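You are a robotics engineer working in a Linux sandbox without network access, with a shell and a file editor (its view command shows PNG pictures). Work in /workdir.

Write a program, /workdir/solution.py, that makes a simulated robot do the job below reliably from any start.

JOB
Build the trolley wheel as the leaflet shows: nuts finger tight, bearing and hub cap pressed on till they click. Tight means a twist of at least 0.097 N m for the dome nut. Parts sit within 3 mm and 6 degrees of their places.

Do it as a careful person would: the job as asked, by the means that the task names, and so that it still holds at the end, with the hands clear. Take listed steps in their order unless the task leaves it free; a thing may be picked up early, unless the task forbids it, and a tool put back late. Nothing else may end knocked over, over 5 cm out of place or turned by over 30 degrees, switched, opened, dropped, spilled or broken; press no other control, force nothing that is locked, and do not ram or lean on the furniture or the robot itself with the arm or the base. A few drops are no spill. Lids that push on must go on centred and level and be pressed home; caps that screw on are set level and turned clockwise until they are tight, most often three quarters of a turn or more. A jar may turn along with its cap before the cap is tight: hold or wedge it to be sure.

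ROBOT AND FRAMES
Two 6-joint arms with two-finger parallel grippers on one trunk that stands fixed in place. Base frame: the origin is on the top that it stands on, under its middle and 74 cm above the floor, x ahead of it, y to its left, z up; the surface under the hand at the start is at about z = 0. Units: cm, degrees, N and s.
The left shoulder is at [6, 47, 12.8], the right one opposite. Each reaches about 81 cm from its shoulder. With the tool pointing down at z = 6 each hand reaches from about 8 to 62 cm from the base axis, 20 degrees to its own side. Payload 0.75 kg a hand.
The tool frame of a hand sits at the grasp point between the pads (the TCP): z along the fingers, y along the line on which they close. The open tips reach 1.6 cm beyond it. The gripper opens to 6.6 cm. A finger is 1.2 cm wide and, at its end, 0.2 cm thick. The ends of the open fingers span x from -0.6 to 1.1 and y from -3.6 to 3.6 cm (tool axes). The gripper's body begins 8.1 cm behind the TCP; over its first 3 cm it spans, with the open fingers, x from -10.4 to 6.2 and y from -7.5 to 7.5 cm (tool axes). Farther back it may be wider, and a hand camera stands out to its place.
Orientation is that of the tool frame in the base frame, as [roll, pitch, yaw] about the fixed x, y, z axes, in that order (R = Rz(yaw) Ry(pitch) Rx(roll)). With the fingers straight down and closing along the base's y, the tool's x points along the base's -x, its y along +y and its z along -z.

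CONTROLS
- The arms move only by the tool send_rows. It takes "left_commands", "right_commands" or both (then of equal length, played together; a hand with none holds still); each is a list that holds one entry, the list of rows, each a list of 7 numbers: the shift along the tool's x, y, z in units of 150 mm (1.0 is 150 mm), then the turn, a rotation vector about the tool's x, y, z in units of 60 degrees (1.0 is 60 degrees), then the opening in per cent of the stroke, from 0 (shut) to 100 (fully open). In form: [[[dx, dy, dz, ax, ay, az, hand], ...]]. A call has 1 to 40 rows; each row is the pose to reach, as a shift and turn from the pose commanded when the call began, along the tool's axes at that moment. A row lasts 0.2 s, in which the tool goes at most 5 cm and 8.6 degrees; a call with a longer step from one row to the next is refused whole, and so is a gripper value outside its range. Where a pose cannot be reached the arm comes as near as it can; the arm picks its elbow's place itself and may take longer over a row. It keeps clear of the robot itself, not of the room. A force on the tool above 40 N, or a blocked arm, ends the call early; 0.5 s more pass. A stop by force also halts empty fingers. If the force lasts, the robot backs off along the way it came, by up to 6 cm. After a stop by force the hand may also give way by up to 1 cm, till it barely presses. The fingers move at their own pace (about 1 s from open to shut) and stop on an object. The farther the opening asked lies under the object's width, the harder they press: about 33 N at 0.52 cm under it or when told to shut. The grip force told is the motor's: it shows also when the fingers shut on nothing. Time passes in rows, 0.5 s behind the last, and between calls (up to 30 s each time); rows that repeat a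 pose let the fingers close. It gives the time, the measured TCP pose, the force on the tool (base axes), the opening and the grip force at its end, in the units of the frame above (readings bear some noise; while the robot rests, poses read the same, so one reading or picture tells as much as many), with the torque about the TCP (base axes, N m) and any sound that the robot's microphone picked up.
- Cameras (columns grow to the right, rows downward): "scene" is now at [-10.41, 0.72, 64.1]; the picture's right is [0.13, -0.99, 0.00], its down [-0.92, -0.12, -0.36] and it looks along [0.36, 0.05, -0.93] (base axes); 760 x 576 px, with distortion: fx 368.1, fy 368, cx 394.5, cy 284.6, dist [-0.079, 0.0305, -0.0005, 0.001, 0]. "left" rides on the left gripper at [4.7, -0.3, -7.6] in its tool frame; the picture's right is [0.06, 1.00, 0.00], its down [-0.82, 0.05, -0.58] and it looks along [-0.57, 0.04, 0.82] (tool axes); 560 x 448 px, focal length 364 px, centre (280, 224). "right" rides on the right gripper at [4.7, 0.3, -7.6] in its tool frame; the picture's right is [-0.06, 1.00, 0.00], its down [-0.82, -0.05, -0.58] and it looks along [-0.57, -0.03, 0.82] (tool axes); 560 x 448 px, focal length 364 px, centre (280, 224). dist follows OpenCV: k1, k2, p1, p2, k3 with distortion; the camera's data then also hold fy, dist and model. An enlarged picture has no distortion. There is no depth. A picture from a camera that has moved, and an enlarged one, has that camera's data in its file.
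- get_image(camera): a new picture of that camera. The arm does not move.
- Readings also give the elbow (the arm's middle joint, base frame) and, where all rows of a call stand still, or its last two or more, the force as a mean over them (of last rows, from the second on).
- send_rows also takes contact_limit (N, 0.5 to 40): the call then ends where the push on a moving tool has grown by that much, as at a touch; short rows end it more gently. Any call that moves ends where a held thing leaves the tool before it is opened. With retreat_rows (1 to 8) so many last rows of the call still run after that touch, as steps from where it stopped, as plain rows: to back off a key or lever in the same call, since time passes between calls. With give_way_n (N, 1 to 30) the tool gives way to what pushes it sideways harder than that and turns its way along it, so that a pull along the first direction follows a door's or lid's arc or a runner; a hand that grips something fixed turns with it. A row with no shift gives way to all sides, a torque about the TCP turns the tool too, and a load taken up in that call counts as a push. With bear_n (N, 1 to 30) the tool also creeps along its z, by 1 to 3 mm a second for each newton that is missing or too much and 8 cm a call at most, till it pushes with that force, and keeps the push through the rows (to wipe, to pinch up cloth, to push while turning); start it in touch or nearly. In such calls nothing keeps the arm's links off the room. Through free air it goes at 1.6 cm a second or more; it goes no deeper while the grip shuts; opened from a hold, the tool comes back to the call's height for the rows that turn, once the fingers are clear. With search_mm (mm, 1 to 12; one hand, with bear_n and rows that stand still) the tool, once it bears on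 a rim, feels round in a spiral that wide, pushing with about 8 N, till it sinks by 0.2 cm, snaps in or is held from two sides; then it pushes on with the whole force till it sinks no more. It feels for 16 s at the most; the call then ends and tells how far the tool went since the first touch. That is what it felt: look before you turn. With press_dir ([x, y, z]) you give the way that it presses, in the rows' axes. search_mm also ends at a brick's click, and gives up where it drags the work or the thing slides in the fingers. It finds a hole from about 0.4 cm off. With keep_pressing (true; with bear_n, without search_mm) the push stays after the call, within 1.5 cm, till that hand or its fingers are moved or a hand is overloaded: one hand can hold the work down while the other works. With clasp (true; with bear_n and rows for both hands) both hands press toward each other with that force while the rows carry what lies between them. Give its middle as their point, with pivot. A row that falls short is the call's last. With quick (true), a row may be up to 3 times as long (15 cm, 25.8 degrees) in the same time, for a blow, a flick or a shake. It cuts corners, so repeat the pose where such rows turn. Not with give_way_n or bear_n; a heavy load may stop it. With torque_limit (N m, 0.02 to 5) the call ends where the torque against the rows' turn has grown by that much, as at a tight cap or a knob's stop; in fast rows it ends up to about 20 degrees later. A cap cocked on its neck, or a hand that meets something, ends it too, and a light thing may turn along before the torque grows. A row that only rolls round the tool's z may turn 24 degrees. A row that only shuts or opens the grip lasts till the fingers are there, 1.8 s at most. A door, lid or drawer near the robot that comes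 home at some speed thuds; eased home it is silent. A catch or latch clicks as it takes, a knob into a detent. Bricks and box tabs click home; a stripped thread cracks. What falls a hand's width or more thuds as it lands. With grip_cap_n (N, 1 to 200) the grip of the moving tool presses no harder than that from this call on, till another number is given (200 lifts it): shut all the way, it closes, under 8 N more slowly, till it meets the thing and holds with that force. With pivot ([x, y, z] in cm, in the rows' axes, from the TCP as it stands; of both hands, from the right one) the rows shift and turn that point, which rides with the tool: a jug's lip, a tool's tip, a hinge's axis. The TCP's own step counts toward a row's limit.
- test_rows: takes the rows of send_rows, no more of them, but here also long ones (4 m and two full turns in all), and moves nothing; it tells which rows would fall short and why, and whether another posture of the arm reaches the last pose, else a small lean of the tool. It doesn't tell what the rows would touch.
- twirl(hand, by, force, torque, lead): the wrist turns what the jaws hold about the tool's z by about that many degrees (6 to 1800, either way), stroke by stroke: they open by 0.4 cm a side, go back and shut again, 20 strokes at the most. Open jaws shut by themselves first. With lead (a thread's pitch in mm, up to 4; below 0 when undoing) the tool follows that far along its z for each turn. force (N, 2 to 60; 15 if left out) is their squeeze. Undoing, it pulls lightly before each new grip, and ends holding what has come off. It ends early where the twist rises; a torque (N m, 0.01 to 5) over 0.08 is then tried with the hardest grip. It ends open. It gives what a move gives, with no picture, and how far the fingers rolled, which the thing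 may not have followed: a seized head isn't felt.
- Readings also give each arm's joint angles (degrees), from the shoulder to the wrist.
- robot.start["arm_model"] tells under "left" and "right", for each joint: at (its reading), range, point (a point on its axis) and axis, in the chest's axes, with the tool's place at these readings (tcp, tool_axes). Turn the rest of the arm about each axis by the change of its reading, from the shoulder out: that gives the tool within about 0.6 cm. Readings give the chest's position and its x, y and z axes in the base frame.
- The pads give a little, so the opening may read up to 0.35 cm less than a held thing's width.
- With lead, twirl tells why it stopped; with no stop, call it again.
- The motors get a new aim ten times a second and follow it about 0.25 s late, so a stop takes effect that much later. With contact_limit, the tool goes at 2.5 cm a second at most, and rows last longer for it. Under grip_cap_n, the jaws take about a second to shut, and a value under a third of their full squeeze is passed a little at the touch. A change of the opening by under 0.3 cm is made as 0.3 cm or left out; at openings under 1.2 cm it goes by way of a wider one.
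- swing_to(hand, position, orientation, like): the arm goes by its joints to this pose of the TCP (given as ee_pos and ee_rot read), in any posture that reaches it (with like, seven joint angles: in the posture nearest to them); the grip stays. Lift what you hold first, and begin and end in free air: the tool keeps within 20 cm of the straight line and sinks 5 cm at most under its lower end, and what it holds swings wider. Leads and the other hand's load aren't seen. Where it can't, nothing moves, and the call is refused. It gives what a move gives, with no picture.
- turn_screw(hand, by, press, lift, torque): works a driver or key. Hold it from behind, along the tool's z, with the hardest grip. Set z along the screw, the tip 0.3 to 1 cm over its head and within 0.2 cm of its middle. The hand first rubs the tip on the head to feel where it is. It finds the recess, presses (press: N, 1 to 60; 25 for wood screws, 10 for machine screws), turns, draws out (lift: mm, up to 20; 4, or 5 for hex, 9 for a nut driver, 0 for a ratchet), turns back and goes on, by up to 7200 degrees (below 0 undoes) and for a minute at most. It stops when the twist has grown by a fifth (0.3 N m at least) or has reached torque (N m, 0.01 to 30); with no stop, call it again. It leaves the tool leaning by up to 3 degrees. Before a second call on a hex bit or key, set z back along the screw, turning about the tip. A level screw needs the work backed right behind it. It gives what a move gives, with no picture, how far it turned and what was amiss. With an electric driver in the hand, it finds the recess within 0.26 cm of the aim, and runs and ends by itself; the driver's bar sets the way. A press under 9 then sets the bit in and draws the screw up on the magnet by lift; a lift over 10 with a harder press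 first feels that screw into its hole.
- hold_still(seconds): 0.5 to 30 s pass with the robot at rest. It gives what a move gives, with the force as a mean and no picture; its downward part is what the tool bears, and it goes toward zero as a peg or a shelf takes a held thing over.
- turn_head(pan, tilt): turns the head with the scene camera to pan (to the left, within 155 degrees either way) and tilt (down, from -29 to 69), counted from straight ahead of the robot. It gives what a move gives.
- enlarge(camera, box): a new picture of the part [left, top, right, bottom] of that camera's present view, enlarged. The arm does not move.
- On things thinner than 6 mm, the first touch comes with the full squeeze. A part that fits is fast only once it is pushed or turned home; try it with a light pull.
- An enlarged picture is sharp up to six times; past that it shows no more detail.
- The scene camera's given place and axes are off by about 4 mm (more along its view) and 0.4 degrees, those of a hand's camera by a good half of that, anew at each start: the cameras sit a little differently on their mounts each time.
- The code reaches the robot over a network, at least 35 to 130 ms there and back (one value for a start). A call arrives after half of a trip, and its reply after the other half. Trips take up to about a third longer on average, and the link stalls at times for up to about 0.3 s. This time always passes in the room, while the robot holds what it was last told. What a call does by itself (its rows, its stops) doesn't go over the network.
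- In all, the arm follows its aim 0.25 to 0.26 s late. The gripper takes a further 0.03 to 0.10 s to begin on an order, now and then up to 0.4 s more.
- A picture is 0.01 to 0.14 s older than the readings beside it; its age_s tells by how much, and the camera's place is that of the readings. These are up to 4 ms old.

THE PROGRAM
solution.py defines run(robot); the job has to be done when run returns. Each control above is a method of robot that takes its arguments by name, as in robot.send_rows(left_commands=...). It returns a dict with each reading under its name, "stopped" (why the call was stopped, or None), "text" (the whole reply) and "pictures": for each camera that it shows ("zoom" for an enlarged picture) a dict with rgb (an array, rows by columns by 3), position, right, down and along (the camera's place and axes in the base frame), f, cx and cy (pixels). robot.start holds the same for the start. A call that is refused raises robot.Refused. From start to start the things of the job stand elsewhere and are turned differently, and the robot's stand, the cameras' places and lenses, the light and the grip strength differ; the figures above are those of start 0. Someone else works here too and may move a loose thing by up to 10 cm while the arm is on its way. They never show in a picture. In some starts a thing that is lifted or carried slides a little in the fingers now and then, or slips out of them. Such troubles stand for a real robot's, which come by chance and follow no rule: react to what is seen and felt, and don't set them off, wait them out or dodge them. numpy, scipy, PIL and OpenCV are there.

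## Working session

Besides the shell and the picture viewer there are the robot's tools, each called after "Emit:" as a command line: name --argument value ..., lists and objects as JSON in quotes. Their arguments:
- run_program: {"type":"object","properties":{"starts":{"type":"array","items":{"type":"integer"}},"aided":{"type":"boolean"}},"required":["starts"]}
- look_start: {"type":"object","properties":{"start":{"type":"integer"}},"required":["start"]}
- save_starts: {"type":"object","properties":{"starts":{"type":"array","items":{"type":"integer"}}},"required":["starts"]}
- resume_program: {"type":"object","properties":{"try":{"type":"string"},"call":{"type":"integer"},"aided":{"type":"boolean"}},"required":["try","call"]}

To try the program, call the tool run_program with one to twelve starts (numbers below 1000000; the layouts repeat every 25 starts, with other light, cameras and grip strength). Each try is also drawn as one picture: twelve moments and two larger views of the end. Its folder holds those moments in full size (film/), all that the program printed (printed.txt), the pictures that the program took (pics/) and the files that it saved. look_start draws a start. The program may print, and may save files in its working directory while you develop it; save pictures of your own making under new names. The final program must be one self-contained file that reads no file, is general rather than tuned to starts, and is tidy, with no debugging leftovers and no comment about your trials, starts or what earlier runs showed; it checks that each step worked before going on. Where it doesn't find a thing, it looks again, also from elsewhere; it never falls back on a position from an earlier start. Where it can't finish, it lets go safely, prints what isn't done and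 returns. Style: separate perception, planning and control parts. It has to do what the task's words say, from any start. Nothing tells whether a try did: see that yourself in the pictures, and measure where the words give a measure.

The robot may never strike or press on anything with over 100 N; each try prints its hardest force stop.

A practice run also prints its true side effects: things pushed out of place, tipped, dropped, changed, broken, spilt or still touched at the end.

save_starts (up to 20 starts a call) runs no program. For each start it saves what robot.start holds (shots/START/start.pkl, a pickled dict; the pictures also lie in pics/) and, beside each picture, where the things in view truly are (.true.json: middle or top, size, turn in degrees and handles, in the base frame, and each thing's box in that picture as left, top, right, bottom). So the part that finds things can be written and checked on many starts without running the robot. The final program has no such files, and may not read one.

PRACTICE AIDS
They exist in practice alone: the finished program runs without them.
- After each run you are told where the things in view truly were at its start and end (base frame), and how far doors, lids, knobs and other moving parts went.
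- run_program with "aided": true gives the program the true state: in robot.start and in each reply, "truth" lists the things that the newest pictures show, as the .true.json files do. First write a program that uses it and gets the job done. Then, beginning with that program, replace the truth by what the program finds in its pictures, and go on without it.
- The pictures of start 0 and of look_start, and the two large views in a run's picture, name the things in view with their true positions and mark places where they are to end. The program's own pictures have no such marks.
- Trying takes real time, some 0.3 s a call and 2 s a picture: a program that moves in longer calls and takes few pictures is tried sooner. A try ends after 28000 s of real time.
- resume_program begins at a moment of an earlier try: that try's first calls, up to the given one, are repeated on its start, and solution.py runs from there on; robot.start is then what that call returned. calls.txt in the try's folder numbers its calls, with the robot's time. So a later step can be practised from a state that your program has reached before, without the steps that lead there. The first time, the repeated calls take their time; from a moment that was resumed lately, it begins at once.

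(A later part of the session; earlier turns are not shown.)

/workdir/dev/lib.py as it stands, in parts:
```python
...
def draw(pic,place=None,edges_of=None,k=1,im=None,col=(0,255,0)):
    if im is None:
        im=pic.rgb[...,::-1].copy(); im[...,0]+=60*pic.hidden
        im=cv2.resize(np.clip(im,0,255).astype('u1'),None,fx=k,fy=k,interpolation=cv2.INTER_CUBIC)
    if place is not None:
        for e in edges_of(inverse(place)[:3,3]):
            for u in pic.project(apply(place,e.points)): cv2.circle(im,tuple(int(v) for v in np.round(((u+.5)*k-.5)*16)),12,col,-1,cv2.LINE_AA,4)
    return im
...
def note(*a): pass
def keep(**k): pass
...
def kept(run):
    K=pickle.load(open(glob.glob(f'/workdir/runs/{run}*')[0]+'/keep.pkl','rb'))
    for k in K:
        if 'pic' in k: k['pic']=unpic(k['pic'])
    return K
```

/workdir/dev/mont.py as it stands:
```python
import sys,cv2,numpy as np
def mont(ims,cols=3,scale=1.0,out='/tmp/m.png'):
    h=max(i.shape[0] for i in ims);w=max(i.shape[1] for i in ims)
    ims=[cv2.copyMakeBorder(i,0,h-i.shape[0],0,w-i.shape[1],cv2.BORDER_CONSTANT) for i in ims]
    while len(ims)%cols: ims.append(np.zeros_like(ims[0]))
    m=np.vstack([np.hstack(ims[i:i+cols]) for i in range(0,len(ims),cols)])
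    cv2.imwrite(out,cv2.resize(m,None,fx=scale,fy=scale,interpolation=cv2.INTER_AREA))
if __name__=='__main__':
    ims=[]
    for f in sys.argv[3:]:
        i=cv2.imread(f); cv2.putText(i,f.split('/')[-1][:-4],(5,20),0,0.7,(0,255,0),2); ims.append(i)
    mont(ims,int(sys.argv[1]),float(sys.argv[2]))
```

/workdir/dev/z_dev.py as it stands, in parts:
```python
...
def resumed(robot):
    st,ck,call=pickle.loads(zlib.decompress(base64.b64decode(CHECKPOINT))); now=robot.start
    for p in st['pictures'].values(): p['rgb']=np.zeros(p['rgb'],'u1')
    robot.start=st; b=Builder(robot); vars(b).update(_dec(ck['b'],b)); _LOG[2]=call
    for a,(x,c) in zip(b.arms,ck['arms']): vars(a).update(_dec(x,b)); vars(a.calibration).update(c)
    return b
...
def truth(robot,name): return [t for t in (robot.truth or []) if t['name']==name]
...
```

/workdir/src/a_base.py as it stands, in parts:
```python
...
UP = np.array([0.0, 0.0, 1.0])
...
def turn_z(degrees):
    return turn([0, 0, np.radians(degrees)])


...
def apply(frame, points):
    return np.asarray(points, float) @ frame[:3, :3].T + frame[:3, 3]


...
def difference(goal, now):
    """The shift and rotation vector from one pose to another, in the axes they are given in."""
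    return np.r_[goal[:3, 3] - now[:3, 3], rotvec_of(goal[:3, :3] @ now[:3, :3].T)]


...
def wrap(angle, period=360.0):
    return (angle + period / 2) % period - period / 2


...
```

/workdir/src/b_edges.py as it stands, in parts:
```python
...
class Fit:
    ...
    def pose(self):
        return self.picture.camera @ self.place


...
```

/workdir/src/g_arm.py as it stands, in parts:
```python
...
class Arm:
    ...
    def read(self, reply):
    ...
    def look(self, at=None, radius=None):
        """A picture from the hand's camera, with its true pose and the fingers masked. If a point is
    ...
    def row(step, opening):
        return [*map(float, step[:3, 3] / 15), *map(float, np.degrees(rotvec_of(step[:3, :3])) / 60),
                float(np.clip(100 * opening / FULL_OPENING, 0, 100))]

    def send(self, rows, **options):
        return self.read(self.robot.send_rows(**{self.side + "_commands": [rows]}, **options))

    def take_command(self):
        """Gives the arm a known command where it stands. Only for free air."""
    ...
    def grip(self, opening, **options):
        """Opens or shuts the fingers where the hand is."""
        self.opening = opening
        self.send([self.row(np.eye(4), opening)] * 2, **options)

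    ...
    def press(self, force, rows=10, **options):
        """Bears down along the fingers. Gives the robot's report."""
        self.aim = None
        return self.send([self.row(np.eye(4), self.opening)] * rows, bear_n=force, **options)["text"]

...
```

```bash
cd /workdir && cat src/j_build.py
```

```text
# ======================================================================================
# Planning: the job
# ======================================================================================
PAD = 0.3            # the middle of the finger pads lies this far along the tool's x
TYRE_WALL = 7.42     # radius of the middle of the tyre's wall
CARRY = 8.0          # height of a carried part's underside
NUT_TORQUE = 0.15


def upright(frame):
    return standing(frame[:3, 3], yaw_of(frame))


def nearest_yaw(yaw, wanted, symmetry):
    return wanted + wrap(yaw - wanted, symmetry) if symmetry else wanted


def grasp_of(kind, part, facing, pitch=0.0, side=0):
    """The tool's pose for gripping a part. The tyre is taken by its wall, on the tool's one `side`."""
    tool = pointing_down(part[:3, 3] + (kind.tips + 0.5 * abs(np.sin(np.radians(pitch)))) * UP, facing, pitch)
    return tool @ pose([0 if kind is NUT else -PAD, side * TYRE_WALL, -TIP])


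def opening_for(kind):
    return min(FULL_OPENING, kind.width + (0.7 if kind is STUDDED else 1.5))


class Builder:
    def __init__(self, robot):
        self.robot = robot
        self.arms = [Arm(robot, side) for side in ("left", "right")]
        self.spots = {}          # kind -> where such loose parts were seen
        self.stage = STUDDED     # what the wheel looks like by now
        self.wheel = None
        self.last_seen = {}      # arm -> what it last looked at

    # ---- arms ----
    def arm_for(self, position):
        arm = min(self.arms, key=lambda arm: arm.reach(position))
        self.park(self.other(arm))
        return arm

    def other(self, arm):
        return self.arms[1 - self.arms.index(arm)]

    def park(self, arm):
        home = pointing_down(arm.shoulder * [1, 1, 0] + [24, 0, 22], 0)
        if np.linalg.norm(difference(home, arm.tool)[:3]) > 3:
            arm.travel(home, 16, opening=FULL_OPENING)

    def obstacles(self, leaving=None):
        """Cylinders round all that stands on the table, but for the part at `leaving`."""
        things = [(kind, spot) for kind, spots in self.spots.items() for spot in spots] + [(self.stage, self.wheel[:3, 3])]
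        if leaving is not None:
            things.pop(int(np.argmin([flat_distance(spot, leaving) for _, spot in things])))
        return MAST_POSTS + [post for kind, spot in things for post in posts_of(kind, spot, 0.4)]

    def choose(self, arm, options, opening, height, rise=0.0, leaving=None):
        """The cheapest of the (cost, pose, ...) options that the hand can come down to from `rise` above."""
        posts = self.obstacles(leaving)

        def cost(option):
            twist = wrap(facing_of(option[1]) - arm.bearing(option[1][:3, 3]))
            return option[0] + abs(twist) / 90 + 100 * (abs(twist) > 165) + crowding(option[1], opening, posts)

        for option in sorted(options, key=cost)[:40]:
            goal = option[1]
            if arm.can_follow(arm.route(raised(goal, rise), height) + [goal], opening):
                note("chose", cost(option), goal[:3, 3], facing_of(goal) - arm.bearing(goal[:3, 3]), tilt_of(goal))
                return option[1:]
        raise Failure("the %s hand has no room there" % arm.side)

    # ---- looking ----
    def view(self, arm, target, distance, twist=0.0, facings=None, height=14.0, **options):
        """Takes the hand to where its camera has a good view of a point."""
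        facings = arm.bearing(target) + twist + np.arange(-90, 91, 30) if facings is None else facings
        views = [(abs(pitch) / 20 + abs(wrap(facing - arm.bearing(target) - twist)) / 45,
                  arm.viewpoint(target, facing, distance, pitch)) for facing in facings for pitch in (0, -15, 15, -30)]
        arm.travel(self.choose(arm, views, arm.opening, height)[0], height, **options)

    def sight(self, arm, kind, guess, spread, hidden=()):
        """Measures a standing part with the hand's camera, which also refines the arm's calibration."""
        picture = arm.look(apply(guess, kind.height / 2 * UP), min(kind.radius, 6.0 if kind is not TYRE else 10) + spread)
        for post in hidden:
            picture.hide_post(*post)
        fit = locate(picture, kind, guess, spread, 6.0 if kind.large else 0.3)
        if fit is None:
            return None
        flat = bool(kind.large and kind.symmetry)
        arm.calibration.learn(arm.angles, fit.place, kind.level, 0.003 if flat else 0.008, flat, self.last_seen.get(arm) is kind)
        self.last_seen[arm] = kind
        return arm.tool @ arm.calibration.mount() @ fit.place

    def sight_wheel(self, arm, spread=3.0):
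        seen = self.sight(arm, self.stage, self.wheel, spread)
        if seen is None:
            raise Failure("the wheel is not where it was")
        self.wheel = standing(seen[:3, 3], nearest_yaw(yaw_of(seen), yaw_of(self.wheel), 90))
        return self.wheel

    def calibrate(self, arm):
        """Two views of the wheel from different sides tell how the arm's readings are off."""
        self.park(self.other(arm))
        for distance, twist in ((24, 0), (20, 45 * np.sign(arm.shoulder[1]))):
            self.view(arm, apply(self.wheel, 3 * UP), distance, twist, height=18, opening=FULL_OPENING)
            self.sight_wheel(arm)

    def held_pose(self, arm, kind, held):
        """Measures a small part between the fingers. Poses are in the tool's frame."""
        guess = arm.tool @ held
        picture = arm.look(apply(guess, kind.height / 2 * UP), 2.4)
        fit = locate(picture, kind, guess, 0.5, 4.0, 0.03)
        if fit is None:
            raise Failure("the %s does not sit in the fingers as it should" % kind.name)
        held = inverse(arm.tool) @ fit.pose
        note("held", held[:3, 3], np.degrees(held[:2, 2]), arm.width)
        return held

    # ---- picking up ----
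    def find(self, kind):
        """Takes a close look at a loose part of a kind. Gives the arm that did so and the part's pose."""
        for attempt in range(2):
            if attempt:
                self.survey()
            for spot in sorted(self.spots.get(kind, []), key=lambda spot: -np.hypot(*spot[:2])):
                arm = self.arm_for(spot)
                guess = standing([spot[0], spot[1], kind.level])
                self.view(arm, apply(guess, kind.height / 2 * UP), 17 + kind.radius, opening=FULL_OPENING)
                self.last_seen[arm] = None
                part = self.sight(arm, kind, guess, 2.5)
                if part is not None:
                    spot[:2] = part[:2, 3]
                    return arm, upright(part)
        raise Failure("no %s was found" % kind.name)

    def grasps(self, arm, kind, part):
        """(cost, pose, facing, pitch, side) for the ways to grip a part."""
        if kind is NUT:
            facings = yaw_of(part) + np.arange(0, 360, 60)
        elif kind is STUDDED:
            facings = yaw_of(part) + np.arange(45, 360, 90)
        else:
            facings = arm.bearing(part[:3, 3]) + np.arange(0, 360, 20)
        pitches = (0,) if kind.large else (0, -15, 15, -30, 30)
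        sides = (int(np.sign(arm.shoulder[1])),) if kind is TYRE else (0,)
        return [(3 * (pitch != 0) + abs(pitch) / 30, grasp_of(kind, part, facing, pitch, side), facing, pitch, side)
                for facing in facings for pitch in pitches for side in sides]

    def grab(self, arm, kind, part):
        """Grips a part that the arm has seen, and lifts it. Gives the part's pose in the tool's frame."""
        opening, rise = opening_for(kind), max(3.5, kind.height - kind.tips + 2)
        grasp, *manner = self.choose(arm, self.grasps(arm, kind, part), opening, 11, rise, part[:3, 3])
        arm.travel(raised(grasp, rise), 11, opening=FULL_OPENING if kind.large else opening + 1.0)
        seen = self.sight(arm, kind, part, 0.8)
        if seen is None or flat_distance(seen[:3, 3], part[:3, 3]) > 1.0:
            raise Failure("the %s is no longer where it was" % kind.name)
        if kind is not TYRE:
            part = standing(seen[:3, 3], nearest_yaw(yaw_of(seen), yaw_of(part), kind.symmetry))
        grasp = grasp_of(kind, part, *manner)
        arm.grip(opening)
        arm.settle(raised(grasp, rise - 2.5) if kind.large else grasp, 0.1 if kind.large else 0.06, 1.0)
        if kind.large:
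            arm.move(grasp, 0.5)
        held = inverse(arm.tool) @ part
        arm.grip(0)
        note("grabbed", kind.name, held[:3, 3], arm.width)
        if not arm.holds(kind.width):
            raise Failure("the fingers missed the %s" % kind.name)
        held[1, 3] = -manner[2] * TYRE_WALL
        self.spots[kind] = [spot for spot in self.spots.get(kind, []) if flat_distance(spot, part[:3, 3]) > 1.5]
        arm.lift(1.0 if kind is STUDDED else 3.0, 0.5, free=False)
        return held

    def release(self, arm, kind, rise=4.0):
        arm.grip(min(opening_for(kind), kind.width + 0.9))
        arm.lift(rise, free=False)

    def set_down(self, arm, kind, held, spot, height):
        part = standing([spot[0], spot[1], 0], yaw_of(arm.tool @ held))
        arm.travel(raised(part, 1.0) @ inverse(held), height)
        arm.move(raised(part, -0.1) @ inverse(held), 0.3, free=False)
        self.release(arm, kind, kind.height - kind.tips + 2)

    def free_spot(self, arm, kind, near):
        """The nearest place where a part can be set down and taken up again with the hand upright."""
        posts = self.obstacles()
        places = [np.array([x, y, 0.0]) for x in range(6, 31, 2) for y in range(-46, 47, 2)]
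        places = [place for place in places if 22 < arm.reach(place) < 48 and flat_distance(place, MAST) > 20]
        return min(places, key=lambda place: flat_distance(place, near)
                   + 20 * max(0.0, kind.radius + 3.5 - clearance(place[None], posts)))

    def fetch(self, kind):
        """Picks up a part with the hand upright; from a cramped place it is first moved to a free one."""
        for _ in range(3):
            arm, part = self.find(kind)
            held = self.grab(arm, kind, part)
            if tilt_of(held) < 8:
                return arm, held
            spot = self.free_spot(arm, kind, part[:3, 3])
            self.set_down(arm, kind, held, spot, CARRY + TIP)
            self.spots[kind].append(spot)
        raise Failure("the %s cannot be taken with the hand upright" % kind.name)

    def attempt(self, step, *arguments):
        for _ in range(3):
            try:
                return step(*arguments)
            except Failure as failure:
                note("FAILURE", failure)
        raise Failure("gave up")

    # ---- the steps ----
    def make_room(self):
        """Shifts the studded half a little if the tyre would meet the mast or a loose part."""
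        here, posts = self.wheel[:3, 3] * [1, 1, 0], self.obstacles(self.wheel[:3, 3])
        shifts = [distance * direction(angle) for distance in (0, 1.5, 2.5, 3.5) for angle in range(0, 360, 15)]
        shift = min(shifts, key=lambda shift: np.linalg.norm(shift)
                    + 5 * max(0.0, 11.0 - clearance((here + shift)[None], posts)))
        if np.linalg.norm(shift) > 0:
            arm = self.arm_for(here)
            self.view(arm, here + 3 * UP, 22, opening=FULL_OPENING)
            part = self.sight_wheel(arm)
            self.set_down(arm, STUDDED, self.grab(arm, STUDDED, part), part[:3, 3] + shift, 0.0)
            self.wheel = pose(shift) @ part

    def watch(self, eye):
        """Places a hand so that it sees the wheel from the side, clear of the other hand."""
        target = apply(self.wheel, 4 * UP)
        views = [((38 - distance) / 4 + (pitch + 20) / 20, eye.viewpoint(target, eye.bearing(target), distance, pitch, angle))
                 for distance in (38, 34, 30) for pitch, angle in ((-20, 27), (-5, 40))]
        eye.travel(self.choose(eye, views, FULL_OPENING, 20)[0], 20, opening=FULL_OPENING)

    def carry_watched(self, arm, kind, held, hover, yaws, tolerance):
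        """Brings a large part to `hover` above the table, centred on the wheel as the other hand sees it.
        Gives the tool's pose for that."""
        eye, goal = self.other(arm), self.wheel
        self.watch(eye)
        self.sight_wheel(eye)
        options = [(0, standing(goal[:3, 3] + (hover + 2) * UP, yaw) @ inverse(held)) for yaw in yaws]
        tool, = self.choose(arm, options, 0, CARRY + kind.tips + TIP, leaving=goal[:3, 3])
        arm.travel(tool, CARRY + kind.tips + TIP)
        spread = 3.0
        for look in range(5):
            expected = arm.tool @ held if look == 0 else seen_goal
            fit = locate(eye.look(apply(expected, 2.5 * UP), kind.radius + spread), kind, expected, spread, 8.0)
            if fit is None or not arm.holds(kind.width):
                raise Failure("the %s does not show in the hand" % kind.name)
            seen_goal = standing(self.wheel[:3, 3] + hover * UP, nearest_yaw(yaw_of(self.wheel), yaw_of(fit.pose), kind.symmetry))
            miss = difference(seen_goal, fit.pose)
            part = arm.tool @ held
            tool = pose(part[:3, 3] + miss[:3], turn(miss[3:]) @ part[:3, :3]) @ inverse(held)
            note("watched", miss[:3], np.degrees(miss[3:]), truth(self.robot, "outer rim half" if kind is OUTER else "trolley tyre"))
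            if np.linalg.norm(miss[:2]) < tolerance and abs(miss[2]) < 0.4 and np.linalg.norm(miss[3:]) < tolerance / 4:
                break
            arm.settle(tool, tolerance, 1.0, 3)
            spread = 1.0
        return tool

    def fit_tyre(self):
        arm, held = self.fetch(TYRE)
        between_studs = yaw_of(self.wheel) + 45 - heading(inverse(held)[:3, 3])
        tool = self.carry_watched(arm, TYRE, held, 6.0, between_studs + np.arange(0, 360, 90), 0.15)
        arm.follow(straight(arm.tool, raised(tool, -5.55), 0.4), free=False)
        note("tyre down", difference(arm.tool, raised(tool, -5.55)), truth(self.robot, "trolley tyre"))
        self.release(arm, TYRE, 7.0)
        self.park(arm)
        eye = self.other(arm)
        fit = locate(eye.look(apply(self.wheel, 2.5 * UP), 11), TYRE, self.wheel, 1.0, 8.0)
        note(truth(self.robot, "trolley tyre"), truth(self.robot, "studded rim half"))
        self.stage = TYRED

    def fit_outer_half(self):
        arm, held = self.fetch(OUTER)
        tool = self.carry_watched(arm, OUTER, held, STUD_TOP + 0.5, yaw_of(self.wheel) + np.arange(0, 360, 90), 0.06)
        seat = raised(tool, RIM_FACE - STUD_TOP - 0.5)
        for height in (2.6, 1.0, 0.0):
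            arm.follow(straight(arm.tool, raised(seat, height), 0.25), free=False)
            note("outer down", height, difference(arm.tool, raised(seat, height)), arm.reply[arm.side + "_force"])
            if arm.tool[2, 3] - seat[2, 3] > height + 0.25:
                arm.press(6, search_mm=3)
                note("searched", difference(arm.tool, seat))
                break
        arm.grip(OUTER.width + 1.0)
        arm.back_off(4)
        self.stage = JOINED
        self.park(arm)
        self.sight_wheel(self.other(arm))
        note(truth(self.robot, "outer rim half"), truth(self.robot, "studded rim half"), truth(self.robot, "trolley tyre"))

    def carry_over(self, arm, kind, held, spot, facings):
        """Brings a small part to a `spot` in the wheel's frame, by the hand's own camera. Gives the tool's pose."""
        def tool_for(facing):
            tool = pointing_down((0, 0, 0), facing)
            return pose(apply(self.wheel, spot) - apply(tool, held[:3, 3])) @ tool

        height = CARRY + kind.tips + TIP
        _, facing = self.choose(arm, [(0, tool_for(facing), facing) for facing in facings], 2.0, height, 0, self.wheel[:3, 3])
        view = arm.viewpoint(apply(self.wheel, FLANGE_TOP * UP), facing, 19, angle=18)
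        arm.travel(raised(view, max(0.0, height - view[2, 3])), height)
        held = self.held_pose(arm, kind, held)
        self.sight_wheel(arm)
        arm.travel(raised(tool_for(facing), 1.5), 0)
        arm.settle(tool_for(facing), 0.05, 1.2)
        return tool_for(facing)

    def fit_nut(self, stud):
        arm, held = self.fetch(NUT)
        facings = arm.bearing(self.wheel[:3, 3]) + np.arange(-90, 91, 15)
        tool = self.carry_over(arm, NUT, held, STUD_PLACES[stud] + (STUD_TOP + 0.2) * UP, facings)
        arm.follow(straight(arm.tool, raised(tool, -0.6), 0.15), free=False)
        note("nut down", difference(arm.tool, tool), arm.reply[arm.side + "_force"])
        keep(picture=arm.look(apply(arm.tool, UP), 2.5), tag="nut on")
        note(truth(self.robot, "dome nut"), truth(self.robot, "studded rim half"))
        for _ in range(2):
            arm.twirl(by=900, force=15, torque=NUT_TORQUE, lead=1.25)
            note("twirled", difference(arm.tool, tool), arm.width)
            keep(picture=arm.look(apply(arm.tool, UP), 2.5), tag="nut on")
            note(truth(self.robot, "dome nut"), truth(self.robot, "studded rim half"))
        arm.back_off(4)
```

```bash
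cd /workdir && cat dev/build.py dev/xa.py dev/x3.py dev/x4.py dev/z_dev.py dev/lib.py dev/n.sh; ls runs
```

```text
import glob,sys,re,pickle,zlib,base64
src=''.join(open(f).read() for f in sorted(glob.glob('/workdir/src/[a-y]_*.py')))
mode=sys.argv[1]
if mode=='final':
    src=''.join(l for l in src.splitlines(True) if not re.match(r'\s*(note|keep)\(',l)).rstrip()+'\n'
else:
    src+=open('/workdir/dev/z_dev.py').read()
    if len(sys.argv)>2:
        st,ck=pickle.load(open(glob.glob(f'/workdir/runs/{sys.argv[2]}*')[0]+'/ck.pkl','rb')); n=int(sys.argv[3])
        src+='CHECKPOINT=%r\n'%base64.b64encode(zlib.compress(pickle.dumps((st,ck[n],n))))
    if mode!='dev': src+=open('/workdir/dev/xa.py').read()+open(mode).read()
    else: src+='experiment=run\n'
    src+='\ndef run(robot): devrun(robot,experiment)\n'
compile(src,'solution.py','exec'); open('/workdir/solution.py','w').write(src)
NAMES={'dome nut':NUT,'wheel bearing':BEARING,'hub cap':CAP,'spacer tube':TUBE,'trolley tyre':TYRE,'outer rim half':OUTER}
def aided_survey(self):
    for a in self.arms: self.park(a)
    self.robot.get_image(camera='scene'); self.spots={}
    for t in self.robot.truth:
        c=np.array(t['centre'])
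        if t['name']=='studded rim half' and self.wheel is None: self.wheel=standing([c[0],c[1],0],t['yaw'])
    for t in self.robot.truth:
        c=np.array(t['centre'])
        if t['name'] in NAMES and flat_distance(c,self.wheel[:3,3])>6: self.spots.setdefault(NAMES[t['name']],[]).append(c)
Builder.survey=aided_survey
def experiment(robot):
    b=Builder(robot); b.survey()
    h=b.arm_for(b.spots[TYRE][0]); b.calibrate(h); b.calibrate(b.other(h))
    b.make_room(); b.attempt(b.fit_tyre); b.attempt(b.fit_outer_half); b.attempt(b.fit_nut,0)
def state(b,a,tag,t0,pic=True):
    if pic: keep(picture=a.look(apply(a.tool,UP),2.5),tag='nut on')
    n=[t for t in truth(b.robot,'dome nut') if t['centre'][2]>3]; w=truth(b.robot,'studded rim half')
    d=difference(a.tool,t0)
    note(tag,d[:3],np.degrees(d[3:]),'w',a.width,'F',a.reply[a.side+'_force'],'T',a.reply[a.side+'_wrist_torque'][2],[(t['centre'],t['yaw'],t['tilt']) for t in n+w])
def roll(a,deg,lead=0.125,**o):
    n=int(np.ceil(abs(deg)/20)); return a.send([a.row(pose(UP*lead*deg/360*k/n,turn_z(deg*k/n)),a.opening) for k in list(range(1,n+1))+[n]],**o)
def rollq(a,deg,step,**o):
    n=int(np.ceil(abs(deg)/step)); return a.send([a.row(pose(UP*0.125*deg/360*k/n,turn_z(deg*k/n)),a.opening) for k in list(range(1,n+1))+[n]],**o)
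def experiment(robot):
    b=resumed(robot); a=b.arms[1]; a.read(robot.hold_still(seconds=.5)); t0=a.tool
    a.relax(); state(b,a,'start',t0,0)
    roll(a,120); state(b,a,'fwd',t0,0)
    for j in range(10):
        a.grip(2.1); roll(a,-240,0); a.grip(0); state(b,a,'shut',t0,0)
        r=roll(a,240,torque_limit=0.06); state(b,a,'fwd',t0,j%3==0)
        if r['stopped']: break
    state(b,a,'stop',t0); note(truth(robot,'dome nut')[-1])
    for lim in (0.1,0.15,0.2,0.3):
        rollq(a,30,1.5,torque_limit=lim); state(b,a,'lim',t0)
    for i in range(8):
        rollq(a,3,1.5); state(b,a,'step',t0)
import pickle,time,traceback,base64,zlib,copy
np.set_printoptions(precision=2,suppress=True,linewidth=200)
_LOG=[None,None,0]
def note(*a):
    if _LOG[0]: print(f'[{_LOG[2]}]',*[round(float(x),2) if isinstance(x,(float,np.floating)) else x for x in a],file=_LOG[0],flush=True)
_KEEP=[]; _CK={}; _B=[None]
def keep(**k):
    if 'picture' in k:
        p=k.pop('picture'); k['pic']=dict(rgb=p.rgb.astype('u1'),focal=p.focal,centre=p.centre,camera=p.camera.copy(),dist=p.dist,hidden=np.packbits(p.hidden>0))
    k['call']=_LOG[2]; _KEEP.append(k)
def _kinds(): return {k:v for k,v in globals().items() if isinstance(v,Kind)}
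def _enc(x,b):
    if isinstance(x,Kind): return ('K',[k for k,v in _kinds().items() if v is x][0])
    if isinstance(x,Arm): return ('A',x.side)
    if isinstance(x,dict): return {_enc(k,b):_enc(v,b) for k,v in x.items()}
    if isinstance(x,list): return [_enc(v,b) for v in x]
    return copy.deepcopy(x)
def _dec(x,b):
    if isinstance(x,tuple) and len(x)==2 and isinstance(x[0],str) and x[0]=='K': return _kinds()[x[1]]
    if isinstance(x,tuple) and len(x)==2 and isinstance(x[0],str) and x[0]=='A': return b.arms[x[1]=='right']
    if isinstance(x,dict): return {_dec(k,b):_dec(v,b) for k,v in x.items()}
    if isinstance(x,list): return [_dec(v,b) for v in x]
    return x
def _snap():
    b=_B[0]
    if b is None or not hasattr(b,'last_seen'): return
    _CK[_LOG[2]]=dict(b=_enc({k:v for k,v in vars(b).items() if k not in('robot','arms')},b),
        arms=[(_enc({k:v for k,v in vars(a).items() if k not in('robot','chain','lens','calibration','reply')},b),_enc({k:v for k,v in vars(a.calibration).items() if k!='chain'},b)) for a in b.arms])
_init=Builder.__init__
def _init2(s,r): _B[0]=s; _init(s,r)
Builder.__init__=_init2
def resumed(robot):
    st,ck,call=pickle.loads(zlib.decompress(base64.b64decode(CHECKPOINT))); now=robot.start
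    for p in st['pictures'].values(): p['rgb']=np.zeros(p['rgb'],'u1')
    robot.start=st; b=Builder(robot); vars(b).update(_dec(ck['b'],b)); _LOG[2]=call
    for a,(x,c) in zip(b.arms,ck['arms']): vars(a).update(_dec(x,b)); vars(a.calibration).update(c)
    return b
class Spy:
    def __init__(s,r): s._r=r; s.start=r.start; s.Refused=r.Refused; s.truth=r.start.get('truth')
    def __getattr__(s,n):
        f=getattr(s._r,n)
        def g(**k):
            _snap()
            try: r=f(**k)
            except s.Refused as e: note('REFUSED',n,e); raise
            _LOG[2]+=1
            if r.get('truth'): s.truth=r['truth']
            extra=[l for l in r['text'].split('\n') if not l.startswith(('clock','left_','right_','chest','head pan','left joints','right joints','taken','every row','stops so far')) and 'times; it has' not in l]
            if extra and n!='test_rows': note('TEXT',n,{a:b for a,b in k.items() if 'commands' not in a and a not in('position','like','orientation')},extra)
            return r
        return g
def truth(robot,name): return [t for t in (robot.truth or []) if t['name']==name]
def devrun(robot,f):
    _LOG[0]=open('notes.txt','w'); t=time.time(); spy=Spy(robot)
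    try: f(spy)
    except Exception: note(traceback.format_exc()); print(traceback.format_exc()[-200:])
    note('real',time.time()-t,'cpu',time.process_time()); _snap()
    st=dict(spy.start); st.pop('truth',0); st['pictures']={k:dict(p,rgb=p['rgb'].shape) for k,p in st['pictures'].items()}
    pickle.dump(_KEEP,open('keep.pkl','wb')); pickle.dump((st,_CK),open('ck.pkl','wb'))
import glob,pickle,sys
for _f in sorted(glob.glob('/workdir/src/[a-y]_*.py')): exec(compile(open(_f).read(),_f,'exec'))
sys.path.insert(0,'/workdir/dev')
from mont import mont
np.set_printoptions(precision=2,suppress=True,linewidth=170)
def draw(pic,place=None,edges_of=None,k=1,im=None,col=(0,255,0)):
    if im is None:
        im=pic.rgb[...,::-1].copy(); im[...,0]+=60*pic.hidden
        im=cv2.resize(np.clip(im,0,255).astype('u1'),None,fx=k,fy=k,interpolation=cv2.INTER_CUBIC)
    if place is not None:
        for e in edges_of(inverse(place)[:3,3]):
            for u in pic.project(apply(place,e.points)): cv2.circle(im,tuple(int(v) for v in np.round(((u+.5)*k-.5)*16)),12,col,-1,cv2.LINE_AA,4)
    return im
def toolpose(r,h): return pose(r[h+'_ee_pos'],Rotation.from_euler('xyz',r[h+'_ee_rot'],degrees=True).as_matrix())
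def plot(x,y,c=None,title='',W=560,H=150,line=True):
    x,y=np.asarray(x,float),np.asarray(y,float); im=np.full((H,W,3),255,'u1'); lo,hi=y.min(),y.max()+1e-6
    px=45+(x-x.min())/(np.ptp(x)+1e-9)*(W-55); py=H-10-(y-lo)/(hi-lo)*(H-22)
    for v in np.linspace(lo,hi,4):
        yy=int(H-10-(v-lo)/(hi-lo)*(H-22)); cv2.line(im,(45,yy),(W,yy),(220,220,220)); cv2.putText(im,f'{v:.2f}',(0,yy+4),0,.4,(0,0,0))
    if line: cv2.polylines(im,[np.c_[px,py].astype('i4')],False,(150,150,150))
    for i in range(len(x)): cv2.circle(im,(int(px[i]),int(py[i])),3,(0,0,0) if c is None else c[i],-1)
    cv2.putText(im,title+f' [{x.min():.1f}..{x.max():.1f}]',(60,10),0,.4,(0,100,0)); return im
def note(*a): pass
def keep(**k): pass
def unpic(d):
    p=Picture.__new__(Picture); p.rgb=d['rgb'].astype('f4'); p.height,p.width=p.rgb.shape[:2]; p.focal=d['focal'];p.centre=d['centre'];p.camera=d['camera'];p.dist=d['dist'];p._channels={}
    p.hidden=np.unpackbits(d['hidden'])[:p.height*p.width].reshape(p.height,p.width).astype('f4'); return p
def kept(run):
    K=pickle.load(open(glob.glob(f'/workdir/runs/{run}*')[0]+'/keep.pkl','rb'))
    for k in K:
        if 'pic' in k: k['pic']=unpic(k['pic'])
    return K
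#!/bin/bash
# usage: n.sh run [from-call] : compact notes
grep -v -E "^\[[0-9]+\] (moved|learn)" runs/$1*/notes.txt | sed -E "s/'size': \[[^]]*\], //g; s/, 'foot_top_z': \[[^]]*\]//g; s/'name': //g; s/'centre': //g; s/['{}]//g; s/ +/ /g" | awk -v a=${2:-0} -v b=${3:-99999} -F'[][]' '{if($2+0>0)n=$2+0} n>=a&&n<=b' | cut -c1-${W:-260}
002_start0
003_start0
004_start3
004_start4
005_start1
005_start2
006_start2
007_start2
008_start0
009_start0
010_start2
010_start5
010_start9
011_start0
011_start9
012_start0
012_start2
012_start9
013_start0
014_start0
```

View /workdir/start0/pics/000_scene.png

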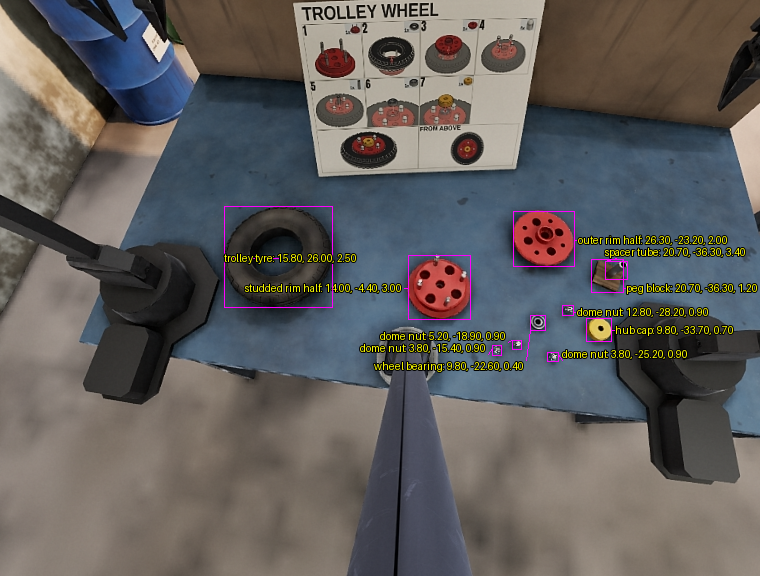

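```bash
cd /workdir && ls runs/014_start0 runs/012_start0 runs/014_start0/film; cat runs/014_start0/calls.txt | tail -60; W=330 dev/n.sh 014 | tail -70
```

```text
runs/012_start0:
calls.txt
ck.pkl
film
film.png
keep.pkl
notes.txt
pics
printed.txt
solution.py

runs/014_start0:
calls.txt
ck.pkl
film
film.png
keep.pkl
notes.txt
pics
printed.txt
solution.py

runs/014_start0/film:
00_219s.png
01_236s.png
02_236s.png
03_251s.png
04_268s.png
05_283s.png
06_283s.png
07_301s.png
08_317s.png
09_335s.png
10_335s.png
11_339s.png
147 226.0 s send_rows
148 229.3 s send_rows
149 230.5 s send_rows
150 235.7 s send_rows
151 235.8 s enlarge
152 237.5 s send_rows
153 240.7 s send_rows
154 241.9 s send_rows
155 246.7 s send_rows
156 247.8 s send_rows
157 251.1 s send_rows
158 252.2 s send_rows
159 257.0 s send_rows
160 258.2 s send_rows
161 261.4 s send_rows
162 262.6 s send_rows
163 267.8 s send_rows
164 267.9 s enlarge
165 269.1 s send_rows
166 272.2 s send_rows
167 273.4 s send_rows
168 278.6 s send_rows
169 279.8 s send_rows
170 283.0 s send_rows
171 284.2 s send_rows
172 289.4 s send_rows
173 290.6 s send_rows
174 293.8 s send_rows
175 295.0 s send_rows
176 300.9 s send_rows
177 301.0 s enlarge
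178 302.2 s send_rows
179 305.4 s send_rows
180 307.0 s send_rows
181 310.2 s send_rows
182 310.3 s enlarge
183 313.9 s send_rows
184 314.0 s enlarge
185 316.9 s send_rows
186 317.0 s enlarge
187 323.8 s send_rows
188 323.9 s enlarge
189 328.1 s send_rows
190 328.1 s enlarge
191 329.4 s send_rows
192 329.4 s enlarge
193 330.6 s send_rows
194 330.7 s enlarge
195 331.9 s send_rows
196 332.0 s enlarge
197 333.2 s send_rows
198 333.2 s enlarge
199 334.5 s send_rows
200 334.6 s enlarge
201 335.8 s send_rows
202 335.9 s enlarge
203 337.2 s send_rows
204 337.2 s enlarge
205 338.4 s send_rows
206 338.5 s enlarge
[145] start [-0. 0. 0.01] [0. 0. 0.] w 1.22 F [1.0, 5.2, 2.4] T 0.0 [([18.7, -9.9, 6.7], -107.0, 0), ([17.5, -6.2, 3.0], -72.0, 0)]
[146] fwd [-0.06 0.02 -0.01] [ -0.14 -0.1 -119.9 ] w 1.22 F [0.4, -0.8, -3.9] T 0.04 [([18.7, -10.0, 6.7], 133.0, 0), ([17.5, -6.3, 3.0], -72.0, 0)]
[149] shut [ 0.02 0.04 -0.02] [ -0.04 0.02 120.02] w 1.22 F [0.2, 0.7, 0.2] T -0.01 [([18.7, -9.9, 6.7], 133.0, 0), ([17.5, -6.2, 3.0], -72.0, 0)]
[151] fwd [-0.06 0.04 -0.05] [ -0.14 -0.01 -119.48] w 1.22 F [-1.8, -2.6, 0.5] T 0.04 [([18.7, -10.0, 6.7], -106.0, 0), ([17.5, -6.3, 3.0], -73.0, 0)]
[154] shut [-0.05 0. -0.07] [ 0.23 0.1 120.12] w 1.22 F [1.3, 4.6, 0.7] T 0.02 [([18.7, -9.9, 6.6], -106.0, 0), ([17.5, -6.2, 3.0], -73.0, 0)]
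[155] fwd [-0.06 -0.02 -0.1 ] [ -0.12 -0.07 -119.51] w 1.22 F [0.4, 2.6, 0.0] T 0.01 [([18.6, -10.0, 6.6], 14.0, 0), ([17.5, -6.3, 3.0], -73.0, 0)]
[158] shut [-0.06 -0. -0.1 ] [ 0.22 0.11 120.02] w 1.22 F [0.7, 4.3, 1.0] T 0.01 [([18.7, -10.0, 6.5], 14.0, 0), ([17.5, -6.2, 3.0], -73.0, 0)]
[159] fwd [-0.08 0.01 -0.12] [ -0.02 -0.07 -119.82] w 1.22 F [0.6, 1.9, 0.0] T 0.05 [([18.6, -9.9, 6.5], 134.0, 0), ([17.5, -6.2, 3.0], -73.0, 0)]
[162] shut [ 0.01 0.02 -0.1 ] [ 0.12 -0.14 119.91] w 1.22 F [-0.2, 0.6, -0.2] T 0.01 [([18.6, -9.9, 6.5], 134.0, 0), ([17.5, -6.2, 3.0], -73.0, 0)]
[164] fwd [-0.09 0.05 -0.17] [ -0.01 0.12 -119.37] w 1.22 F [-2.1, -4.4, -0.1] T 0.13 [([18.7, -10.0, 6.4], -105.0, 0), ([17.5, -6.2, 3.0], -73.0, 0)]
[167] shut [-0.03 0.01 -0.16] [ 0.21 -0.06 119.91] w 1.22 F [-0.4, -2.1, -1.1] T -0.01 [([18.7, -10.0, 6.4], -105.0, 0), ([17.5, -6.2, 3.0], -73.0, 0)]
[168] fwd [-0.02 -0.03 -0.23] [ 0.11 -0.02 -119.63] w 1.22 F [1.7, 3.1, 0.0] T -0.03 [([18.7, -10.0, 6.3], 15.0, 0), ([17.5, -6.2, 3.0], -73.0, 0)]
[171] shut [-0.01 -0.04 -0.24] [ -0.07 -0.13 119.79] w 1.22 F [1.7, 4.8, 2.5] T 0.0 [([18.7, -10.0, 6.3], 15.0, 0), ([17.5, -6.2, 3.0], -73.0, 0)]
[172] fwd [-0.05 -0.03 -0.28] [ 0.09 0.11 -119.44] w 1.22 F [-0.6, -3.9, -1.2] T 0.11 [([18.7, -10.0, 6.2], 135.0, 0), ([17.5, -6.2, 3.0], -73.0, 0)]
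[175] shut [ 0.01 -0.01 -0.28] [ 0.2 -0.23 119.89] w 1.22 F [-1.5, -4.2, -0.8] T 0.01 [([18.7, -10.0, 6.2], 135.0, 0), ([17.5, -6.2, 3.0], -73.0, 0)]
[177] fwd [-0.06 0.05 -0.37] [ 0.13 0.21 -119.92] w 1.22 F [0.3, -3.2, 0.4] T 0.01 [([18.7, -10.0, 6.1], -106.0, 0), ([17.6, -6.2, 3.0], -73.0, 0)]
[180] shut [ 0.03 0.02 -0.35] [ 0.1 -0.31 119.78] w 1.22 F [-0.5, -2.2, -0.4] T 0.01 [([18.7, -9.9, 6.1], -106.0, 0), ([17.6, -6.2, 3.0], -73.0, 0)]
[181] TEXT send_rows torque_limit: 0.06 [stopped in row 13 (right hand): the torque grew by the amount asked; the commanded pose is now the measured one]
[181] fwd [-0.06 0.06 -0.42] [ 0.34 -0.03 -108.55] w 1.22 F [1.2, 0.7, -0.1] T -0.05 [([18.7, -9.9, 6.1], 25.0, 0), ([18.4, -6.0, 3.0], -87.0, 0)]
[182] stop [-0.07 0.04 -0.43] [ 0.32 0.01 -108.2 ] w 1.22 F [1.2, 0.7, -0.1] T -0.05 [([18.7, -9.9, 6.1], 26.0, 0), ([18.4, -6.0, 3.0], -87.0, 0)]
[182] dome nut, [18.7, -9.9, 6.1], yaw: 26.0, tilt: 0
[183] TEXT send_rows torque_limit: 0.1 [stopped in row 7 (right hand): the torque grew by the amount asked; the commanded pose is now the measured one]
[184] lim [-0.09 0.06 -0.44] [ 0.38 -0.1 -116.77] w 1.22 F [-0.1, 2.3, 0.8] T -0.09 [([18.6, -9.9, 6.1], 19.0, 0), ([18.4, -6.0, 3.0], -87.0, 0)]
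[185] TEXT send_rows torque_limit: 0.15 [stopped in row 7 (right hand): the torque grew by the amount asked; the commanded pose is now the measured one]
[186] lim [-0.18 0.11 -0.43] [ 0.51 -0.08 -124.33] w 1.22 F [0.4, 0.9, 0.0] T -0.07 [([18.6, -9.9, 6.1], 12.0, 0), ([18.7, -6.0, 3.0], -93.0, 0)]
[188] lim [-0.3 0.19 -0.44] [ 0.6 0.16 -153.04] w 1.22 F [0.7, 4.7, 1.8] T 0.24 [([18.4, -9.8, 6.1], -16.0, 0), ([20.3, -6.3, 3.0], -118.0, 0)]
[189] TEXT send_rows torque_limit: 0.3 [right hand out of reach, approached as far as the arm can: row 18 (row 18: joint 6 at its end (1 is at the shoulder); short by 0.2 cm and 3.0 degrees)]
[190] lim [-0.27 0.17 -0.42] [ -0.51 0.82 -176.56] w 1.22 F [-3.6, -3.1, -1.0] T 0.2 [([18.5, -9.8, 6.1], -39.0, 0), ([21.4, -7.3, 3.0], -139.0, 0)]
[192] step [-0.07 0.11 -0.43] [ -1.86 1.26 -177.9 ] w 1.22 F [-3.8, -1.2, 0.1] T 0.14 [([18.6, -9.8, 6.1], -40.0, 0), ([21.6, -7.4, 3.0], -141.0, 0)]
[193] TEXT send_rows [right hand out of reach, approached as far as the arm can: row 3 (row 3: joint 6 at its end (1 is at the shoulder); short by 0.3 cm and 2.0 degrees)]
[194] step [ 0.23 0.01 -0.43] [ -2.44 1.45 -178.85] w 1.22 F [-2.8, -3.3, -0.4] T 0.13 [([18.9, -10.0, 6.1], -41.0, 0), ([22.0, -7.5, 3.0], -142.0, 0)]
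[196] step [ 0.56 -0.08 -0.41] [ 3.89 -2.05 179.65] w 1.22 F [-5.0, -5.1, 0.0] T 0.11 [([19.2, -10.0, 6.1], -43.0, 0), ([22.4, -7.7, 3.0], -143.0, 0)]
[198] step [ 0.79 -0.15 -0.41] [ 4.77 -2.32 178.65] w 1.22 F [-4.3, -3.9, -0.2] T 0.16 [([19.4, -10.1, 6.1], -44.0, 0), ([22.6, -7.8, 3.0], -144.0, 0)]
[200] step [ 1.09 -0.26 -0.4 ] [ 5.67 -2.71 177.52] w 1.22 F [-0.9, 3.2, 0.6] T 0.23 [([19.7, -10.2, 6.1], -45.0, 0), ([22.9, -8.0, 3.0], -145.0, 0)]
[202] step [ 1.39 -0.33 -0.36] [ 7.13 -3.42 175.79] w 1.22 F [-1.6, 2.5, -0.3] T 0.13 [([20.0, -10.3, 6.1], -47.0, 0), ([23.3, -8.1, 3.0], -147.0, 0)]
[204] step [ 1.64 -0.37 -0.34] [ 8.03 -3.81 174.85] w 1.22 F [-4.0, -2.8, -0.6] T 0.12 [([20.2, -10.3, 6.1], -48.0, 0), ([23.5, -8.2, 3.0], -148.0, 0)]
[206] step [ 1.89 -0.48 -0.3 ] [ 8.81 -4.07 173.83] w 1.22 F [-3.7, -4.4, 0.4] T 0.13 [([20.4, -10.4, 6.1], -49.0, 1), ([23.7, -8.4, 3.0], -148.0, 1)]
[206] real 257.51 cpu 0.73
```

```bash
cd /workdir
cat > dev/x5.py <<'E'
def state(b,a,tag,t0,pic=True):
    if pic: keep(picture=a.look(apply(a.tool,UP),2.5),tag='nut on')
    n=[t for t in truth(b.robot,'dome nut') if t['centre'][2]>3]; w=truth(b.robot,'studded rim half')
    d=difference(a.tool,t0)
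    note(tag,d[:3],np.degrees(d[3:]),'w',a.width,'F',a.reply[a.side+'_force'],'T',a.reply[a.side+'_wrist_torque'][2],[(t['centre'],t['yaw'],t['tilt']) for t in n+w], wrap(n[0]['yaw']-w[0]['yaw']) if n else None)
def roll(a,deg,step=20,lead=0.125,**o):
    n=int(np.ceil(abs(deg)/step)); return a.send([a.row(pose(UP*lead*deg/360*k/n,turn_z(deg*k/n)),a.opening) for k in list(range(1,n+1))+[n]],**o)
def experiment(robot):
    b=resumed(robot); a=b.arms[1]; a.read(robot.hold_still(seconds=.5)); t0=a.tool
    roll(a,180); state(b,a,'fwd',t0,0)
    a.grip(2.1); roll(a,-180,lead=0); a.grip(0); state(b,a,'shut',t0,0)
    a.press(8,rows=6); state(b,a,'pressed',t0,1)
    roll(a,120,4,torque_limit=0.05,bear_n=8); state(b,a,'lim',t0,1)
    for lim in (0.1,0.1,0.13,0.16,0.16,0.2,0.25,0.3,0.4,0.5,0.7):
        a.aim=None; a.take_command() if False else None
        roll(a,-4,2,lead=0); state(b,a,'back',t0,0)
        r=roll(a,39,1,torque_limit=lim,bear_n=8); state(b,a,'lim',t0,0)
        if 'crack' in r['text']: break
    state(b,a,'end',t0,1)
E
python3 dev/build.py dev/x5.py 014 180
cat > /tmp/v.py <<'E'
import sys; sys.path.insert(0,'/workdir/dev')
from lib import *
ims=[]
for r in ('012_start0','012_start2','012_start9'):
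    for k in kept(r):
        if k.get('tag')=='dome nut' and k['spread']==0.5 or (k.get('kind')=='joined_edges' and len(ims)<11):
            print(r,k['call'],k['tag'])
            ims.append(draw(k['pic'],k['place'],globals()[k['kind']]))
mont(ims[:12],4,0.6)
E
python3 /tmp/v.py
```

```text
012_start0 113 wheel
012_start0 130 dome nut
012_start0 131 wheel
012_start2 109 wheel
012_start9 114 wheel
012_start9 132 dome nut
012_start9 148 dome nut
012_start9 164 dome nut
012_start9 165 wheel
```

Emit:
resume_program --try "014_start0" --call 180 --aided true

```text
start 0: the program ran to its end; ended at 405 s after 32 calls; force stops 0; side effects: trolley outer is still touched; picture: runs/015_start0/film.png
truly, at the start (base frame, cm): studded rim half middle [14.0, -4.4, 3.0], turned -72.0 degrees; trolley tyre middle [15.8, 26.0, 2.5], turned -75.0 degrees; outer rim half middle [26.3, -23.2, 2.0], turned -21.0 degrees; spacer tube middle [20.7, -36.3, 3.4], turned -108.0 degrees; dome nut middle [5.2, -18.9, 0.9], turned -51.0 degrees; dome nut middle [3.8, -15.4, 0.9], turned -106.0 degrees; dome nut middle [3.8, -25.2, 0.9], turned -83.0 degrees; dome nut middle [12.8, -28.2, 0.9], turned -91.0 degrees; wheel bearing middle [9.8, -22.6, 0.4], turned -104.0 degrees; hub cap middle [9.8, -33.7, 0.7], turned -110.0 degrees; peg block middle [20.7, -36.3, 1.2], turned -108.0 degrees
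truly, at the end (base frame, cm): studded rim half middle [18.8, -1.1, 3.0], turned -81.0 degrees; trolley tyre middle [18.8, -1.1, 2.6], turned -61.0 degrees; outer rim half middle [18.8, -1.1, 4.6], turned 9.0 degrees; spacer tube middle [20.7, -36.3, 3.4], turned -108.0 degrees; dome nut middle [5.2, -18.9, 0.9], turned -51.0 degrees; dome nut middle [3.8, -15.4, 0.9], turned -106.0 degrees; dome nut middle [3.8, -25.2, 0.9], turned -83.0 degrees; dome nut middle [19.4, -5.0, 6.0], turned 17.0 degrees; wheel bearing middle [9.8, -22.6, 0.4], turned -104.0 degrees; hub cap middle [9.8, -33.7, 0.7], turned -110.0 degrees; peg block middle [20.7, -36.3, 1.2], turned -108.0 degrees; leaflet middle [49.1, 4.0, 13.3], turned -79.0 degrees
```

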